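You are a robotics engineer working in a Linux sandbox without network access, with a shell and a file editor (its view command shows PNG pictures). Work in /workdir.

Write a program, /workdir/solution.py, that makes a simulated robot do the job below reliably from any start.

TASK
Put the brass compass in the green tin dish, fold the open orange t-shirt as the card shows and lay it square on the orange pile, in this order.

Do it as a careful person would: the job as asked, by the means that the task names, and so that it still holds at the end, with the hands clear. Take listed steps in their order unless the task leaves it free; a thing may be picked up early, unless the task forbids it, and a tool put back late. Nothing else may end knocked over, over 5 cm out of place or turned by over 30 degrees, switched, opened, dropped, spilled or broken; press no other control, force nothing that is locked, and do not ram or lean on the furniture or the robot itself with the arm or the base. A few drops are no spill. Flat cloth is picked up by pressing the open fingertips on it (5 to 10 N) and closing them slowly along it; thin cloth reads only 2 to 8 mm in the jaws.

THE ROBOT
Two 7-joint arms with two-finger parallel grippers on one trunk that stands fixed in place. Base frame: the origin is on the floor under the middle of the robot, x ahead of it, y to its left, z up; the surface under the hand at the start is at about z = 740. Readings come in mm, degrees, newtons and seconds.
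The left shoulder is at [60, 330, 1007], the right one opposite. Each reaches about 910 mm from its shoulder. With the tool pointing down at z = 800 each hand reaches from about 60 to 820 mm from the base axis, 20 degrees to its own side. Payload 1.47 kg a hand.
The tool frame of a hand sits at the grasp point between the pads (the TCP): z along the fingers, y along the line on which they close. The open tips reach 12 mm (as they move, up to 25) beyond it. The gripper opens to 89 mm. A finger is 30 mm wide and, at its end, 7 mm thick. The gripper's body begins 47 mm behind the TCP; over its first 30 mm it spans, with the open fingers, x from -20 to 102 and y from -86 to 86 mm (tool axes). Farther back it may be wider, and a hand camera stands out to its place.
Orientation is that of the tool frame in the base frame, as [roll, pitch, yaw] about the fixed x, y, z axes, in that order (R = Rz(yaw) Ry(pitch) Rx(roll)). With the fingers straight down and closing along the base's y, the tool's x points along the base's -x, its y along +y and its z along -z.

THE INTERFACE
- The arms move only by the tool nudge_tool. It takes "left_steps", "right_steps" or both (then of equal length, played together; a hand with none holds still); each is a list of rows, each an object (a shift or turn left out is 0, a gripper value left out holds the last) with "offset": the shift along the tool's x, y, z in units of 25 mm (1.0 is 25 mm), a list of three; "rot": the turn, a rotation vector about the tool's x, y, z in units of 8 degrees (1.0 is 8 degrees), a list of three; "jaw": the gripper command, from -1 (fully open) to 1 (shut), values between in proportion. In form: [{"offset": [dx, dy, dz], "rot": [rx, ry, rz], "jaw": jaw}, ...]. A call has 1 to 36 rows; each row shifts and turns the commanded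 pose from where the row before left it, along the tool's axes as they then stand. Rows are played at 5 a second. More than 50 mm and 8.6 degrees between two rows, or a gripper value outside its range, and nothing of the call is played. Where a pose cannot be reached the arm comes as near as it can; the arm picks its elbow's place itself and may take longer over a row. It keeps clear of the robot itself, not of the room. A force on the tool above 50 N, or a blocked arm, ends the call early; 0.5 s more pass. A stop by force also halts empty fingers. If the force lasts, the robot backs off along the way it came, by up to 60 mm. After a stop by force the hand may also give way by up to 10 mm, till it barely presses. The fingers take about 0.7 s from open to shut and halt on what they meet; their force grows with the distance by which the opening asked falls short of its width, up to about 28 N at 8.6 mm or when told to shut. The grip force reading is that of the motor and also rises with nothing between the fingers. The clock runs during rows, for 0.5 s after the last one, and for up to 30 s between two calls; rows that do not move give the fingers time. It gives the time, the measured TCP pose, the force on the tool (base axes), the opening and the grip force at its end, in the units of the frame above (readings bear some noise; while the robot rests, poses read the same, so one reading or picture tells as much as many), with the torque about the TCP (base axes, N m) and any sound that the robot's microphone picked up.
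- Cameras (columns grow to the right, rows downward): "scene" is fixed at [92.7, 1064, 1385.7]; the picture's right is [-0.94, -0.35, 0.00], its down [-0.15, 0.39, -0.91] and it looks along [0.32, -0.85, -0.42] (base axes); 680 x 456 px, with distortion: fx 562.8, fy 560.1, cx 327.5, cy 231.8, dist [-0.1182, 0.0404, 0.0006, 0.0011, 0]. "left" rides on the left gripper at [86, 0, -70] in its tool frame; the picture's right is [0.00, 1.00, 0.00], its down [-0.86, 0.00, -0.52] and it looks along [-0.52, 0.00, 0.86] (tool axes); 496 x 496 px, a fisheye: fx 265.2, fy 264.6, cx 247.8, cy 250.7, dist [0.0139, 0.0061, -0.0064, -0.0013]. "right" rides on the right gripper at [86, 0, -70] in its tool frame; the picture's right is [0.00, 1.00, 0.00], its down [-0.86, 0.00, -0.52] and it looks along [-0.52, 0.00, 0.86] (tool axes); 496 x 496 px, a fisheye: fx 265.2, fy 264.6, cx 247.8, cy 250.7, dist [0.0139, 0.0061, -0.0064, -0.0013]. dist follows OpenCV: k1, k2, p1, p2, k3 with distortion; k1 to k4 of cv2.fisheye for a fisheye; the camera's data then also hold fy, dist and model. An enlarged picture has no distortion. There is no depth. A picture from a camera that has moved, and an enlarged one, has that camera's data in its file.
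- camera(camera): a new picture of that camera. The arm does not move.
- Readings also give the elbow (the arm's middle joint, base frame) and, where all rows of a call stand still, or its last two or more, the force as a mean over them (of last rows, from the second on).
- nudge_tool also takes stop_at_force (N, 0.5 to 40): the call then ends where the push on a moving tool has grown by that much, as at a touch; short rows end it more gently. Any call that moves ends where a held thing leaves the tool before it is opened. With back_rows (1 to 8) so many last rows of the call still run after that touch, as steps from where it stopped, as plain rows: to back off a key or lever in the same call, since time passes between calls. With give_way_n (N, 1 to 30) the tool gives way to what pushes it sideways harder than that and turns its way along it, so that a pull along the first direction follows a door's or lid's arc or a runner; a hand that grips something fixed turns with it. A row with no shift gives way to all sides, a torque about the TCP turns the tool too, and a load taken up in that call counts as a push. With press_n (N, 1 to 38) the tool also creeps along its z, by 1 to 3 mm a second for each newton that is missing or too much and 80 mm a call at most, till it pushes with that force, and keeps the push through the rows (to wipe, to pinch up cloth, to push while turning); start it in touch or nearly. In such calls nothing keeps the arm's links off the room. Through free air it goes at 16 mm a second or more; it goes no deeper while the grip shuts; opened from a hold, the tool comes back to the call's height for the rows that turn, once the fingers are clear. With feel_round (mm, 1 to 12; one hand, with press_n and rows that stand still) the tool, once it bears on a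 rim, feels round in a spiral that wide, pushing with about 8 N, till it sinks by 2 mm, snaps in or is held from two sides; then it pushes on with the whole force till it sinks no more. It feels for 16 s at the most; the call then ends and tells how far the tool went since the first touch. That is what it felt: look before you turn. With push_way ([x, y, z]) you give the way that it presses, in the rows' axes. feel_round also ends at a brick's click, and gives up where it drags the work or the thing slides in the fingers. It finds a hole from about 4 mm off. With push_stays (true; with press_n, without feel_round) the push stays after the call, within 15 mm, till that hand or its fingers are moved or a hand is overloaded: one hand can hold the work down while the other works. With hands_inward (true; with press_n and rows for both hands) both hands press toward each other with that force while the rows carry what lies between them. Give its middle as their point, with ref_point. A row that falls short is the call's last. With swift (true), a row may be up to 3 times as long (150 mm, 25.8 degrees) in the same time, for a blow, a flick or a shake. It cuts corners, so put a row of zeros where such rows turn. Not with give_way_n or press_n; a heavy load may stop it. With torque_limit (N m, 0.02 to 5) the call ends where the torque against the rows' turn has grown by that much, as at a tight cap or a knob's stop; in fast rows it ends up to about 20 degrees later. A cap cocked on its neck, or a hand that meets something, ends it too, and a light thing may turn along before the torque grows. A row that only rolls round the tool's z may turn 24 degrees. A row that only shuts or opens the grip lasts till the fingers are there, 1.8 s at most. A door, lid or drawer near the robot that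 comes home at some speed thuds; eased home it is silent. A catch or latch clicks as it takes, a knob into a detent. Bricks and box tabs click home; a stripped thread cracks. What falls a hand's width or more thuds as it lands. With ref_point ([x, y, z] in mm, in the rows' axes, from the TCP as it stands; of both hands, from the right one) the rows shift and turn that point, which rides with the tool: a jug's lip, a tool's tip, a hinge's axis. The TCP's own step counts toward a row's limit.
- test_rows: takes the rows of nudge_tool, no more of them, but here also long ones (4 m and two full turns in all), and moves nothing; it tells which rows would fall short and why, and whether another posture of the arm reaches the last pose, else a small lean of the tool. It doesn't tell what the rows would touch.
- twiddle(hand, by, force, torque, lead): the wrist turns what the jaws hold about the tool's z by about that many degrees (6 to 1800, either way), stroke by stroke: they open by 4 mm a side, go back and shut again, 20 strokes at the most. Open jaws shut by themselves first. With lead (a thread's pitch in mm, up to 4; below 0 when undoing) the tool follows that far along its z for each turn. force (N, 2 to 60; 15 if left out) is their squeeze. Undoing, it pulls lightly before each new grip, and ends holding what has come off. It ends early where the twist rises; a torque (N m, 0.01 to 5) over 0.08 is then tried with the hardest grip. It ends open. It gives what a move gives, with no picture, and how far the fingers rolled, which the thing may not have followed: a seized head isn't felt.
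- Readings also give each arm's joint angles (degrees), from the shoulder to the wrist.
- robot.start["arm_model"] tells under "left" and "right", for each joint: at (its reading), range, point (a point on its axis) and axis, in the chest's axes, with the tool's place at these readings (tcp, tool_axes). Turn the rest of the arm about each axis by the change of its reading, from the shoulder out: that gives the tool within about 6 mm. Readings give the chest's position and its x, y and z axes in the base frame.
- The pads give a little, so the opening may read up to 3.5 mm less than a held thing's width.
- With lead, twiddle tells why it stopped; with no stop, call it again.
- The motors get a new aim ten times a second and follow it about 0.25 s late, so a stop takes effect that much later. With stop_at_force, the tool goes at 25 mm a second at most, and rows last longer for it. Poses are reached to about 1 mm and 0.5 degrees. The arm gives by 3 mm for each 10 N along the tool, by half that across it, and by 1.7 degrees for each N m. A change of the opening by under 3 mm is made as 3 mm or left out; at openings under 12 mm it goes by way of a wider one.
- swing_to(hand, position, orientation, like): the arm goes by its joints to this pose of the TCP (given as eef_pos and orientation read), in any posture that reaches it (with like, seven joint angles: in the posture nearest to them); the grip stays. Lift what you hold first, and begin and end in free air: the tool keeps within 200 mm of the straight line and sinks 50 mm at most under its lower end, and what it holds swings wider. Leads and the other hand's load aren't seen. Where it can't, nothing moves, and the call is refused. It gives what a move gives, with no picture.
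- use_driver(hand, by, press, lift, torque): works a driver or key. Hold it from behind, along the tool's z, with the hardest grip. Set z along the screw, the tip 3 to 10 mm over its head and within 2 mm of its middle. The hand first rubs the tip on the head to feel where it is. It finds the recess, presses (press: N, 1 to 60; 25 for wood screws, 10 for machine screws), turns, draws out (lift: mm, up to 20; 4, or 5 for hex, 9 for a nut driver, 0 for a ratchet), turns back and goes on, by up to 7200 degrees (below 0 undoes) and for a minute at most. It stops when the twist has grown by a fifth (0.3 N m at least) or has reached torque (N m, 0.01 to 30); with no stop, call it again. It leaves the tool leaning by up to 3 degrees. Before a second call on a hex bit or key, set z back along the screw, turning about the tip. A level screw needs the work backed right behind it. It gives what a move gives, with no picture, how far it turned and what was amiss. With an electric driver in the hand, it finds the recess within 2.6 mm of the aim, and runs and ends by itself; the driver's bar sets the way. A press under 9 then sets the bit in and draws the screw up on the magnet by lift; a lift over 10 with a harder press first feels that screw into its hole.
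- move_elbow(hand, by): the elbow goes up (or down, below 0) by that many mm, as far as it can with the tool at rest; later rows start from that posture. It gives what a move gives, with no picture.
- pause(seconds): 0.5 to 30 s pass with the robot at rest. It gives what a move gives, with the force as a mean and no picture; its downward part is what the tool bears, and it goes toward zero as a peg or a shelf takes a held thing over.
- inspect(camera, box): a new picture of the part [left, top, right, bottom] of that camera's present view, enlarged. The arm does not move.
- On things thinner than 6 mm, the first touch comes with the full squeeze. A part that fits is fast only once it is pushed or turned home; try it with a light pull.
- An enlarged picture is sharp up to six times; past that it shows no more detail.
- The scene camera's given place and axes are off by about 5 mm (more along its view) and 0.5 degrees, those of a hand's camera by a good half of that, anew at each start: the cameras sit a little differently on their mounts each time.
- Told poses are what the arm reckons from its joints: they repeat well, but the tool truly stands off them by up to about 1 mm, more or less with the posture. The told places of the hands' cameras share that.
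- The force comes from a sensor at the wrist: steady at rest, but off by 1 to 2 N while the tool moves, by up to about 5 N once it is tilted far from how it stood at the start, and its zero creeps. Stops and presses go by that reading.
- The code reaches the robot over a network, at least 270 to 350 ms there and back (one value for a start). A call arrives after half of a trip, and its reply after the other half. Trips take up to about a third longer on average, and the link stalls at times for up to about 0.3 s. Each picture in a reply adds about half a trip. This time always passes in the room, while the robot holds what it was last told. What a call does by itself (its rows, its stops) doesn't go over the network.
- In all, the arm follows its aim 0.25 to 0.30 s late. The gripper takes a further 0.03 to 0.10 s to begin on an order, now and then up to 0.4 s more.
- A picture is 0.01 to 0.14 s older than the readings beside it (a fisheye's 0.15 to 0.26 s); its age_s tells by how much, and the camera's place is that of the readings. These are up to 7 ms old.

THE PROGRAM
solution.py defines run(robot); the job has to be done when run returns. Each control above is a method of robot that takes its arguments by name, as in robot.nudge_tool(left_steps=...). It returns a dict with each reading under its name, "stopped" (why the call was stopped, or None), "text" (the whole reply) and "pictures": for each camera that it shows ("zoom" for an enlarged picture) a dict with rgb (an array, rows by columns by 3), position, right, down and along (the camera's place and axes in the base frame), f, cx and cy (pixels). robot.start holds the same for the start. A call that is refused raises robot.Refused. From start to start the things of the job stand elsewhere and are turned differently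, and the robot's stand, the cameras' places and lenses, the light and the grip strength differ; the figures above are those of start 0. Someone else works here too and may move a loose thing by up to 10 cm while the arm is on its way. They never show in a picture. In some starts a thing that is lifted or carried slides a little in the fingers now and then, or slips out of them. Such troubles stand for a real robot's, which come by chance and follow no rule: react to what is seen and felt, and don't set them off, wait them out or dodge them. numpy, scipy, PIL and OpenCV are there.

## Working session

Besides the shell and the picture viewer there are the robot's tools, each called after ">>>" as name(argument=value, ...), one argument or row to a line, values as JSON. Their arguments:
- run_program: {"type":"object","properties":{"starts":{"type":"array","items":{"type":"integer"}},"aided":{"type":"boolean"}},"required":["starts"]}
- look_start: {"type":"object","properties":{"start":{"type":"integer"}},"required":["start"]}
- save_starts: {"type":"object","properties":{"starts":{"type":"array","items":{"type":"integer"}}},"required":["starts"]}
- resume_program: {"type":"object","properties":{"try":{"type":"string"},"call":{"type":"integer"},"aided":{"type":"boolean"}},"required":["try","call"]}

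Start 0 reads:
clock: 0.0
left_eef_pos: [395.2, 240.9, 1072.5]
left_orientation: [180.0, 0.0, -179.9]
left_wrist_force: [0.0, 0.0, 0.0]
left_torque: [0.0, 0.0, 0.0]
left_finger_gap: 88.8
left_gripper_force: 0.1
left_joint angles: [35.5, -26.9, -16.0, 124.1, -7.2, 82.0, -157.8]
left_elbow: [-2.8, 393.0, 1290.9]
right_eef_pos: [428.9, -173.9, 1039.5]
right_orientation: [-180.0, 0.0, -179.9]
right_wrist_force: [0.0, 0.0, 0.0]
right_torque: [0.0, 0.0, 0.0]
right_finger_gap: 88.8
right_gripper_force: 0.0
right_joint angles: [82.2, -25.4, -49.1, 120.0, -19.4, 77.9, -139.9]
right_elbow: [86.9, -429.1, 1285.9]
chest position: [-0.1, 0.1, 1006.9]
chest axes: [[1.0, 0.0004, 0.0], [-0.0004, 1.0, 0.0], [0.0, 0.0, 1.0]]
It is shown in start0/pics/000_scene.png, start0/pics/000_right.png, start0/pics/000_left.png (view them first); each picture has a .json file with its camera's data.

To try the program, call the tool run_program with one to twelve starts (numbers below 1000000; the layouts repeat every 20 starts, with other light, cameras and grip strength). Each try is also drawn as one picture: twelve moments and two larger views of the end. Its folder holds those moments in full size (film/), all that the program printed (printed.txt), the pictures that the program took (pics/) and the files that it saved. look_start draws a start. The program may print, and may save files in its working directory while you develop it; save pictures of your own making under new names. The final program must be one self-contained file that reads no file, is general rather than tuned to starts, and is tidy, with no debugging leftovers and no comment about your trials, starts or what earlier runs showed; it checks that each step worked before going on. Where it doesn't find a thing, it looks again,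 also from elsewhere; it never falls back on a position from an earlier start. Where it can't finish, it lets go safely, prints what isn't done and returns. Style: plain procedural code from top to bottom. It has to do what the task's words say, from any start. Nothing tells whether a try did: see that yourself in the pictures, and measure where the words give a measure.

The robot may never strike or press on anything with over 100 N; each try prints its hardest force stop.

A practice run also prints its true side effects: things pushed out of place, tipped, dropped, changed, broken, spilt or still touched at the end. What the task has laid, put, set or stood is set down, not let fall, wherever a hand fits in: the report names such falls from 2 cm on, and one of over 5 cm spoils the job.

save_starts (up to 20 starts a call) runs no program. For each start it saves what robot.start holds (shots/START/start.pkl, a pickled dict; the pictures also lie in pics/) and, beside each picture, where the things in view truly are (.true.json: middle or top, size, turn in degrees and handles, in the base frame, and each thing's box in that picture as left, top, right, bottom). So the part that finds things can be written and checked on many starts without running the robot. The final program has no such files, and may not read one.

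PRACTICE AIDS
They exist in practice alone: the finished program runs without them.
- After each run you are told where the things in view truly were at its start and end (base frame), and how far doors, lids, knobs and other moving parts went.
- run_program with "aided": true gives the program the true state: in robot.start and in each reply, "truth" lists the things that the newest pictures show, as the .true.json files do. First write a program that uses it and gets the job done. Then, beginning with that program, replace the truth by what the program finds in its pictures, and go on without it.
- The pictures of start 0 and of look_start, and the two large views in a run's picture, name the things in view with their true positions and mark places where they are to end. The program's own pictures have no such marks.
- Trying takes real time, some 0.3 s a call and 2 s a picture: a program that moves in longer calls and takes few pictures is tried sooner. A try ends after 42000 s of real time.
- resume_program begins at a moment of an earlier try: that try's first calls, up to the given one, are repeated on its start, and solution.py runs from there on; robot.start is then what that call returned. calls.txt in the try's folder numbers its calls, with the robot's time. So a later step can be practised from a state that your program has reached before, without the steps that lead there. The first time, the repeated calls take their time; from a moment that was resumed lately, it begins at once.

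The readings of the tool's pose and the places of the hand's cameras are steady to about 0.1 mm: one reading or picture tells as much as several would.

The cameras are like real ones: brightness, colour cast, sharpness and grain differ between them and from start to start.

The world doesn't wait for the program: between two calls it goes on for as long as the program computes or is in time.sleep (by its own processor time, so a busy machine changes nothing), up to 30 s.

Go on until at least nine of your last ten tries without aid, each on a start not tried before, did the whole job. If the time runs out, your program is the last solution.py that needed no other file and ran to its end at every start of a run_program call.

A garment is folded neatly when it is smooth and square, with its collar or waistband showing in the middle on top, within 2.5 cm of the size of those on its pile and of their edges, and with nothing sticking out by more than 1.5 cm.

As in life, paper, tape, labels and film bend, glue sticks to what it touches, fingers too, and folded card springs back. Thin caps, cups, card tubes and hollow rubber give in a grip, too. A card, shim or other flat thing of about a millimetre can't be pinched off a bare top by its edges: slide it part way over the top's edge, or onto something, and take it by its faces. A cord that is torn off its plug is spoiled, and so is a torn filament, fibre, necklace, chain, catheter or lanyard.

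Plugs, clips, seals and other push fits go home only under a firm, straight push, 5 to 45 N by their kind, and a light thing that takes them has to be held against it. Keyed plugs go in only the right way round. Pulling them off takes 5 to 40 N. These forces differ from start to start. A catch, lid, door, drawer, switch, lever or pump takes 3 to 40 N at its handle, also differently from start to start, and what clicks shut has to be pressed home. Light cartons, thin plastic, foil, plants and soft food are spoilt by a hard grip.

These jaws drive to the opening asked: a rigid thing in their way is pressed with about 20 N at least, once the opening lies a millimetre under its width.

```bash
cd /workdir; ls -laR . | head -50; cat start0/pics/*.json; nproc; free -g; python3 -c "import cv2, scipy, numpy; print(cv2.__version__, scipy.__version__, numpy.__version__)"
```

```text
.:
total 16
drwxr-xr-x  4 agent agent 4096 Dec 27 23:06 .
drwxr-xr-x 22 root  root  4096 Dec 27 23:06 ..
drwxr-xr-x  2 agent agent 4096 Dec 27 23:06 pics
drwxr-xr-x  3 agent agent 4096 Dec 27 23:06 start0

./pics:
total 8
drwxr-xr-x 2 agent agent 4096 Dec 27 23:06 .
drwxr-xr-x 4 agent agent 4096 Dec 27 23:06 ..

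./start0:
total 12
drwxr-xr-x 3 agent agent 4096 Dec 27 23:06 .
drwxr-xr-x 4 agent agent 4096 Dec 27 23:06 ..
drwxr-xr-x 2 agent agent 4096 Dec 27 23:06 pics

./start0/pics:
total 1256
drwxr-xr-x 2 agent agent   4096 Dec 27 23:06 .
drwxr-xr-x 3 agent agent   4096 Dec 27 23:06 ..
-rw-r--r-- 1 agent agent    270 Jan  1  1970 000_left.json
-rw-r--r-- 1 agent agent 350997 Jan  1  1970 000_left.png
-rw-r--r-- 1 agent agent    268 Jan  1  1970 000_right.json
-rw-r--r-- 1 agent agent 376575 Jan  1  1970 000_right.png
-rw-r--r-- 1 agent agent    274 Jan  1  1970 000_scene.json
-rw-r--r-- 1 agent agent 533789 Jan  1  1970 000_scene.png
{"position": [309.5, 240.4, 1142.9], "right": [-0.0015, 1.0, 0.0013], "down": [0.8561, 0.0006, 0.5168], "along": [0.5168, 0.0019, -0.8561], "f": 265.2, "cx": 247.8, "cy": 250.7, "fy": 264.6, "dist": [0.0139, 0.0061, -0.0064, -0.0013], "model": "fisheye", "age_s": 0.208}{"position": [342.7, -174.5, 1109.4], "right": [-0.0017, 1.0, 0.0007], "down": [0.8553, 0.001, 0.518], "along": [0.518, 0.0014, -0.8553], "f": 265.2, "cx": 247.8, "cy": 250.7, "fy": 264.6, "dist": [0.0139, 0.0061, -0.0064, -0.0013], "model": "fisheye", "age_s": 0.223}{"position": [92.7, 1064.0, 1385.7], "right": [-0.9366, -0.3504, 0.0], "down": [-0.1463, 0.3911, -0.9086], "along": [0.3184, -0.851, -0.4176], "f": 562.8, "cx": 327.5, "cy": 231.8, "fy": 560.1, "dist": [-0.1182, 0.0404, 0.0006, 0.0011, 0], "model": "radial", "age_s": 0.035}2
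               total        used        free      shared  buff/cache   available
Mem:               3           0           3           0           0           3
Swap:              0           0           0
4.12.0 1.16.1 2.3.5
```

View /workdir/start0/pics/000_scene.png

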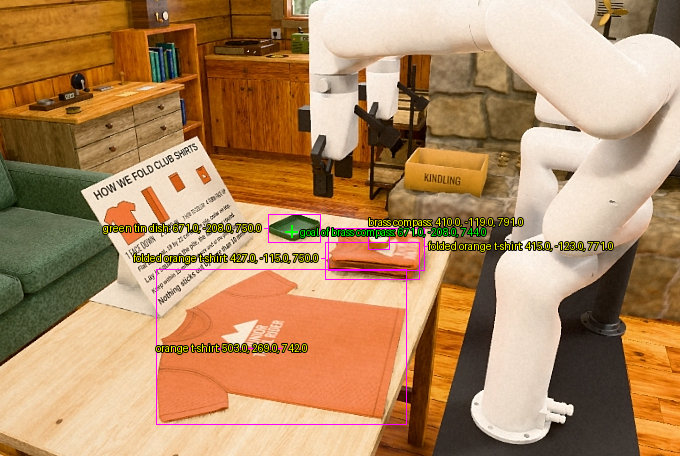

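View /workdir/start0/pics/000_right.png

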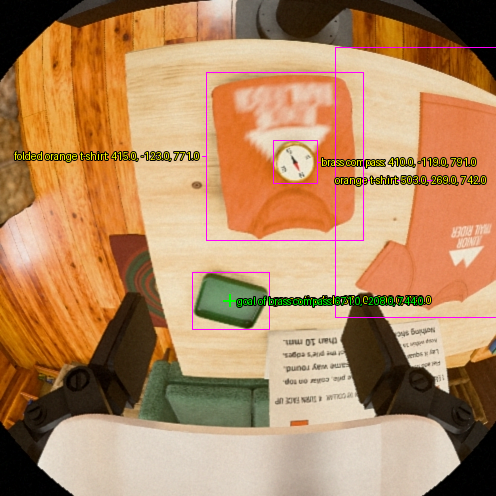

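View /workdir/start0/pics/000_left.png

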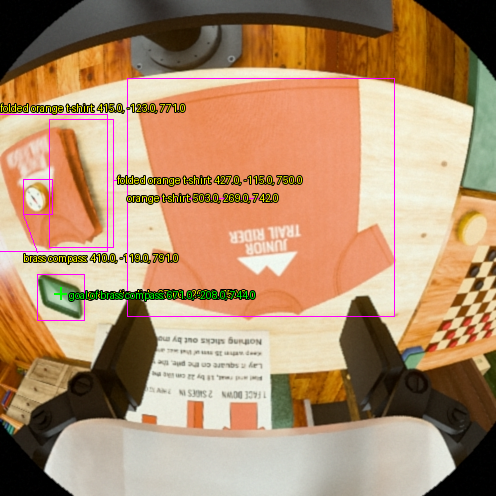

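>>> save_starts(
  starts=[0,1,2,3,4,5,6,7,8,9,10,11,12,13,14,15,16,17,18,19],
)

```text
shots/0: start.pkl, pics/000_scene.true.json, pics/000_right.true.json, pics/000_left.true.json
shots/1: start.pkl, pics/000_scene.true.json, pics/000_right.true.json, pics/000_left.true.json
shots/2: start.pkl, pics/000_scene.true.json, pics/000_right.true.json, pics/000_left.true.json
shots/3: start.pkl, pics/000_scene.true.json, pics/000_right.true.json, pics/000_left.true.json
shots/4: start.pkl, pics/000_scene.true.json, pics/000_right.true.json, pics/000_left.true.json
shots/5: start.pkl, pics/000_scene.true.json, pics/000_right.true.json, pics/000_left.true.json
shots/6: start.pkl, pics/000_scene.true.json, pics/000_right.true.json, pics/000_left.true.json
shots/7: start.pkl, pics/000_scene.true.json, pics/000_right.true.json, pics/000_left.true.json
shots/8: start.pkl, pics/000_scene.true.json, pics/000_right.true.json, pics/000_left.true.json
shots/9: start.pkl, pics/000_scene.true.json, pics/000_right.true.json, pics/000_left.true.json
shots/10: start.pkl, pics/000_scene.true.json, pics/000_right.true.json, pics/000_left.true.json
shots/11: start.pkl, pics/000_scene.true.json, pics/000_right.true.json, pics/000_left.true.json
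shots/12: start.pkl, pics/000_scene.true.json, pics/000_right.true.json, pics/000_left.true.json
shots/13: start.pkl, pics/000_scene.true.json, pics/000_right.true.json, pics/000_left.true.json
shots/14: start.pkl, pics/000_scene.true.json, pics/000_right.true.json, pics/000_left.true.json
shots/15: start.pkl, pics/000_scene.true.json, pics/000_right.true.json, pics/000_left.true.json
shots/16: start.pkl, pics/000_scene.true.json, pics/000_right.true.json, pics/000_left.true.json
shots/17: start.pkl, pics/000_scene.true.json, pics/000_right.true.json, pics/000_left.true.json
shots/18: start.pkl, pics/000_scene.true.json, pics/000_right.true.json, pics/000_left.true.json
shots/19: start.pkl, pics/000_scene.true.json, pics/000_right.true.json, pics/000_left.true.json
```

```bash
cd /workdir; cat > solution.py <<'EOF'
import numpy as np
def run(robot):
    print(robot.start.keys())
    print(robot.start.get("text"))
    r = robot.inspect(camera="scene", box=[70,130,250,330])
    print(r["text"])
    r = robot.inspect(camera="scene", box=[310,215,440,300])
    r = robot.inspect(camera="scene", box=[140,250,420,440])
    r = robot.inspect(camera="right", box=[190,60,380,250])
EOF
```

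```text
(no output)
```

>>> run_program(
  starts=[0],
  aided=true,
)

```text
start 0: the program ran to its end; ended at 2 s after 4 calls; force stops 0; side effects: none; picture: runs/002_start0/film.png
truly, at the start (base frame, mm): brass compass middle [410.0, -119.0, 791.0], turned -60.0 degrees; compass dish top [671.0, -208.0, 744.0], turned -109.0 degrees; orange t-shirt middle [503.0, 269.0, 742.0], its own corners (two of the hem, then the upper outer ends) [[253.0, 406.0, 742.0], [293.0, 76.0, 742.0], [647.0, 32.0, 743.0], [586.0, 533.0, 743.0]], the middle of its top edge [704.0, 293.0, 742.0], 100% lying open; folded orange t-shirt middle [415.0, -123.0, 771.0], turned -83.0 degrees; folded orange t-shirt middle [427.0, -115.0, 750.0], turned -86.0 degrees; green tin dish middle [671.0, -208.0, 750.0], turned -109.0 degrees
truly, at the end (base frame, mm): brass compass middle [410.0, -119.0, 791.0], turned -60.0 degrees; compass dish top [671.0, -208.0, 744.0], turned -109.0 degrees; orange t-shirt middle [503.0, 269.0, 742.0], its own corners (two of the hem, then the upper outer ends) [[253.0, 406.0, 742.0], [293.0, 76.0, 742.0], [647.0, 32.0, 743.0], [586.0, 533.0, 743.0]], the middle of its top edge [704.0, 293.0, 742.0], 100% lying open; folded orange t-shirt middle [415.0, -123.0, 771.0], turned -83.0 degrees; folded orange t-shirt middle [427.0, -115.0, 750.0], turned -86.0 degrees; green tin dish middle [671.0, -208.0, 750.0], turned -109.0 degrees
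dict_keys(['stopped', 'text', 'clock', 'left_eef_pos', 'left_orientation', 'left_wrist_force', 'left_torque', 'left_finger_gap', 'left_gripper_force', 'left_joint angles', 'left_elbow', 'right_eef_pos', 'right_orientation', 'right_wrist_force', 'right_torque', 'right_finger_gap', 'right_gripper_force', 'right_joint angles', 'right_elbow', 'chest position', 'chest axes', 'truth', 'pictures', 'arm_model'])
clock: 0.0
left_eef_pos: [395.2, 240.9, 1072.5]
left_orientation: [180.0, 0.0, -179.9]
left_wrist_force: [0.0, 0.0, 0.0]
left_torque: [0.0, 0.0, 0.0]
left_finger_gap: 88.8
left_gripper_force: 0.1
left_joint angles: [35.5, -26.9, -16.0, 124.1, -7.2, 82.0, -157.8]
left_elbow: [-2.8, 393.0, 1290.9]
right_eef_pos: [428.9, -173.9, 1039.5]
right_orientation: [-180.0, 0.0, -179.9]
right_wrist_force: [0.0, 0.0, 0.0]
right_torque: [0.0, 0.0, 0.0]
right_finger_gap: 88.8
right_gripper_force: 0.0
right_joint angles: [82.2, -25.4, -49.1, 120.0, -19.4, 77.9, -139.9]
right_elbow: [86.9, -429.1, 1285.9]
chest position: [-0.1, 0.1, 1006.9]
chest axes: [[1.0, 0.0004, 0.0], [-0.0004, 1.0, 0.0], [0.0, 0.0, 1.0]]
2.20 times; it has an f, cx and cy of its own
```

```bash
cd /workdir; ls -R runs | head -40; cat runs/002_start0/calls.txt; cat shots/0/pics/*.true.json; ls shots/0/pics; python3 -c "
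import pickle
s=pickle.load(open('shots/0/start.pkl','rb'))
for k,v in s.items():
    if k!='pictures': print(k,v)
for k,v in s['pictures'].items():
    print(k,{a:(b if a!='rgb' else b.shape) for a,b in v.items()})
"
```

```text
runs:
002_start0

runs/002_start0:
calls.txt
film
film.png
pics
printed.txt
solution.py

runs/002_start0/film:
00_0s.png
01_0s.png
02_0s.png
03_0s.png
04_0s.png
05_0s.png
06_2s.png
07_2s.png
08_2s.png
09_2s.png
10_2s.png
11_2s.png

runs/002_start0/pics:
000_left.json
000_left.png
000_right.json
000_right.png
000_scene.json
000_scene.png
001_zoom.json
001_zoom.png
002_zoom.json
002_zoom.png
003_zoom.json
003_zoom.png
004_zoom.json
004_zoom.png
1 0.2 s inspect
2 0.7 s inspect
3 1.1 s inspect
4 1.6 s inspect
{"time_s": 0.0, "things": [{"name": "brass compass", "centre": [410.0, -119.0, 791.0], "size": [50.0, 50.0, 19.0], "yaw": -60.0, "tilt": 0, "foot_top_z": [782.0, 801.0], "box": [23, 179, 52, 214]}, {"name": "compass dish", "top": [671.0, -208.0, 744.0], "size": [114.0, 94.0], "yaw": -109.0}, {"name": "orange t-shirt", "centre": [503.0, 269.0, 742.0], "corners": [[253.0, 406.0, 742.0], [293.0, 76.0, 742.0], [647.0, 32.0, 743.0], [586.0, 533.0, 743.0]], "top_z": 748.0, "own_corners": [[253.0, 406.0, 742.0], [293.0, 76.0, 742.0], [647.0, 32.0, 743.0], [586.0, 533.0, 743.0]], "lies_open": 1.0, "neck": [704.0, 293.0, 742.0], "box": [127, 78, 394, 316]}, {"name": "folded orange t-shirt", "centre": [415.0, -123.0, 771.0], "size": [189.0, 229.0, 21.0], "yaw": -83.0, "tilt": 0, "foot_top_z": [761.0, 782.0], "box": [-9, 114, 107, 251]}, {"name": "folded orange t-shirt", "centre": [427.0, -115.0, 750.0], "size": [189.0, 229.0, 21.0], "yaw": -86.0, "tilt": 0, "foot_top_z": [738.0, 762.0], "box": [49, 119, 113, 247]}, {"name": "green tin dish", "centre": [671.0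, -208.0, 750.0], "size": [120.0, 100.0, 20.0], "yaw": -109.0, "tilt": 0, "foot_top_z": [740.0, 760.0], "box": [37, 274, 84, 320]}]}{"time_s": 0.0, "things": [{"name": "brass compass", "centre": [410.0, -119.0, 791.0], "size": [50.0, 50.0, 19.0], "yaw": -60.0, "tilt": 0, "foot_top_z": [782.0, 801.0], "box": [273, 140, 317, 183]}, {"name": "compass dish", "top": [671.0, -208.0, 744.0], "size": [114.0, 94.0], "yaw": -109.0}, {"name": "orange t-shirt", "centre": [503.0, 269.0, 742.0], "corners": [[253.0, 406.0, 742.0], [293.0, 76.0, 742.0], [647.0, 32.0, 743.0], [586.0, 533.0, 743.0]], "top_z": 748.0, "own_corners": [[253.0, 406.0, 742.0], [293.0, 76.0, 742.0], [647.0, 32.0, 743.0], [586.0, 533.0, 743.0]], "lies_open": 1.0, "neck": [704.0, 293.0, 742.0], "box": [335, 47, 550, 317]}, {"name": "folded orange t-shirt", "centre": [415.0, -123.0, 771.0], "size": [189.0, 229.0, 21.0], "yaw": -83.0, "tilt": 0, "foot_top_z": [761.0, 782.0], "box": [206, 72, 363, 240]}, {"name": "folded orange t-shirt", "centre": [427.0, -115.0, 750.0], "size": [189.0, 229.0, 21.0], "yaw": -86.0, "tilt": 0, "foot_top_z": [738.0, 762.0]}, {"name": "green tin dish", "centre": [671.0, -208.0, 750.0], "size": [120.0, 100.0, 20.0], "yaw": -109.0, "tilt": 0, "foot_top_z": [740.0, 760.0], "box": [192, 272, 269, 329]}]}{"time_s": 0.0, "things": [{"name": "brass compass", "centre": [410.0, -119.0, 791.0], "size": [50.0, 50.0, 19.0], "yaw": -60.0, "tilt": 0, "foot_top_z": [782.0, 801.0], "box": [368, 234, 389, 249]}, {"name": "compass dish", "top": [671.0, -208.0, 744.0], "size": [114.0, 94.0], "yaw": -109.0}, {"name": "orange t-shirt", "centre": [503.0, 269.0, 742.0], "corners": [[253.0, 406.0, 742.0], [293.0, 76.0, 742.0], [647.0, 32.0, 743.0], [586.0, 533.0, 743.0]], "top_z": 748.0, "own_corners": [[253.0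, 406.0, 742.0], [293.0, 76.0, 742.0], [647.0, 32.0, 743.0], [586.0, 533.0, 743.0]], "lies_open": 1.0, "neck": [704.0, 293.0, 742.0], "box": [156, 269, 406, 424]}, {"name": "folded orange t-shirt", "centre": [415.0, -123.0, 771.0], "size": [189.0, 229.0, 21.0], "yaw": -83.0, "tilt": 0, "foot_top_z": [761.0, 782.0], "box": [328, 228, 424, 270]}, {"name": "folded orange t-shirt", "centre": [427.0, -115.0, 750.0], "size": [189.0, 229.0, 21.0], "yaw": -86.0, "tilt": 0, "foot_top_z": [738.0, 762.0], "box": [325, 242, 419, 279]}, {"name": "green tin dish", "centre": [671.0, -208.0, 750.0], "size": [120.0, 100.0, 20.0], "yaw": -109.0, "tilt": 0, "foot_top_z": [740.0, 760.0], "box": [268, 214, 320, 242]}]}000_left.json
000_left.png
000_left.true.json
000_right.json
000_right.png
000_right.true.json
000_scene.json
000_scene.png
000_scene.true.json
stopped None
text clock: 0.0
left_eef_pos: [395.2, 240.9, 1072.5]
left_orientation: [180.0, 0.0, -179.9]
left_wrist_force: [0.0, 0.0, 0.0]
left_torque: [0.0, 0.0, 0.0]
left_finger_gap: 88.8
left_gripper_force: 0.1
left_joint angles: [35.5, -26.9, -16.0, 124.1, -7.2, 82.0, -157.8]
left_elbow: [-2.8, 393.0, 1290.9]
right_eef_pos: [428.9, -173.9, 1039.5]
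right_orientation: [-180.0, 0.0, -179.9]
right_wrist_force: [0.0, 0.0, 0.0]
right_torque: [0.0, 0.0, 0.0]
right_finger_gap: 88.8
right_gripper_force: 0.0
right_joint angles: [82.2, -25.4, -49.1, 120.0, -19.4, 77.9, -139.9]
right_elbow: [86.9, -429.1, 1285.9]
chest position: [-0.1, 0.1, 1006.9]
chest axes: [[1.0, 0.0004, 0.0], [-0.0004, 1.0, 0.0], [0.0, 0.0, 1.0]]
clock 0.0
left_eef_pos [395.2, 240.9, 1072.5]
left_orientation [180.0, 0.0, -179.9]
left_wrist_force [0.0, 0.0, 0.0]
left_torque [0.0, 0.0, 0.0]
left_finger_gap 88.8
left_gripper_force 0.1
left_joint angles [35.5, -26.9, -16.0, 124.1, -7.2, 82.0, -157.8]
left_elbow [-2.8, 393.0, 1290.9]
right_eef_pos [428.9, -173.9, 1039.5]
right_orientation [-180.0, 0.0, -179.9]
right_wrist_force [0.0, 0.0, 0.0]
right_torque [0.0, 0.0, 0.0]
right_finger_gap 88.8
right_gripper_force 0.0
right_joint angles [82.2, -25.4, -49.1, 120.0, -19.4, 77.9, -139.9]
right_elbow [86.9, -429.1, 1285.9]
chest position [-0.1, 0.1, 1006.9]
chest axes [[1.0, 0.0004, 0.0], [-0.0004, 1.0, 0.0], [0.0, 0.0, 1.0]]
arm_model {'left': {'at': [35.54, -26.88, -16.02, 124.09, -7.23, 81.97, -157.77], 'range': [[-175.0, 175.0], [-116.0, 118.0], [-175.0, 175.0], [-3.0, 181.0], [-175.0, 175.0], [-95.0, 178.0], [-175.0, 175.0]], 'point': [[60.0, 330.0, 0.0], [60.0, 330.0, 0.0], [-47.8, 407.0, 261.4], [-2.7, 392.6, 284.2], [324.9, 269.5, 312.3], [324.9, 269.5, 312.3], [395.2, 240.7, 215.3]], 'axis': [[0.0, 0.0, -1.0], [0.5813, 0.8137, 0.0], [0.3679, -0.2628, -0.892], [0.3585, 0.9252, -0.1247], [-0.9167, 0.3741, 0.1401], [0.3778, 0.9259, -0.0002], [0.0004, 0.0, 1.0]], 'slides': [False, False, False, False, False, False, False], 'tcp': [395.2, 240.7, 65.5], 'tool_axes': [[-1.0, -0.0006, 0.0005], [-0.0006, 1.0, 0.0], [-0.0004, 0.0, -1.0]]}, 'right': {'at': [82.19, -25.4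, -49.14, 120.02, -19.42, 77.92, -139.9], 'range': [[-175.0, 175.0], [-116.0, 118.0], [-175.0, 175.0], [-3.0, 181.0], [-175.0, 175.0], [-95.0, 178.0], [-175.0, 175.0]], 'point': [[60.0, -330.0, 0.0], [60.0, -330.0, 0.0], [42.9, -454.5, 264.7], [86.5, -429.2, 279.4], [370.7, -223.0, 279.3], [370.7, -223.0, 279.3], [428.9, -174.0, 182.4]], 'axis': [[0.0, 0.0, 1.0], [-0.9907, 0.1359, 0.0], [-0.0583, -0.425, 0.9033], [-0.5553, 0.7658, 0.3244], [0.7475, 0.6306, -0.209], [-0.6449, 0.7643, -0.0007], [0.0007, -0.0003, -1.0]], 'slides': [False, False, False, False, False, False, False], 'tcp': [429.0, -174.1, 32.6], 'tool_axes': [[-1.0, -0.001, -0.0007], [-0.001, 1.0, -0.0003], [0.0007, -0.0003, -1.0]]}}
scene {'position': array([  92.7, 1064. , 1385.7]), 'right': array([-0.9366, -0.3504,  0.    ]), 'down': array([-0.1463,  0.3911, -0.9086]), 'along': array([ 0.3184, -0.851 , -0.4176]), 'f': 562.8, 'cx': 327.5, 'cy': 231.8, 'fy': 560.1, 'dist': array([-0.1182,  0.0404,  0.0006,  0.0011,  0.    ]), 'model': 'radial', 'age_s': 0.035, 'rgb': (456, 680, 3)}
right {'position': array([ 342.7, -174.5, 1109.4]), 'right': array([-1.7e-03,  1.0e+00,  7.0e-04]), 'down': array([0.8553, 0.001 , 0.518 ]), 'along': array([ 0.518 ,  0.0014, -0.8553]), 'f': 265.2, 'cx': 247.8, 'cy': 250.7, 'fy': 264.6, 'dist': array([ 0.0139,  0.0061, -0.0064, -0.0013]), 'model': 'fisheye', 'age_s': 0.223, 'rgb': (496, 496, 3)}
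left {'position': array([ 309.5,  240.4, 1142.9]), 'right': array([-0.0015,  1.    ,  0.0013]), 'down': array([8.561e-01, 6.000e-04, 5.168e-01]), 'along': array([ 0.5168,  0.0019, -0.8561]), 'f': 265.2, 'cx': 247.8, 'cy': 250.7, 'fy': 264.6, 'dist': array([ 0.0139,  0.0061, -0.0064, -0.0013]), 'model': 'fisheye', 'age_s': 0.208, 'rgb': (496, 496, 3)}
```

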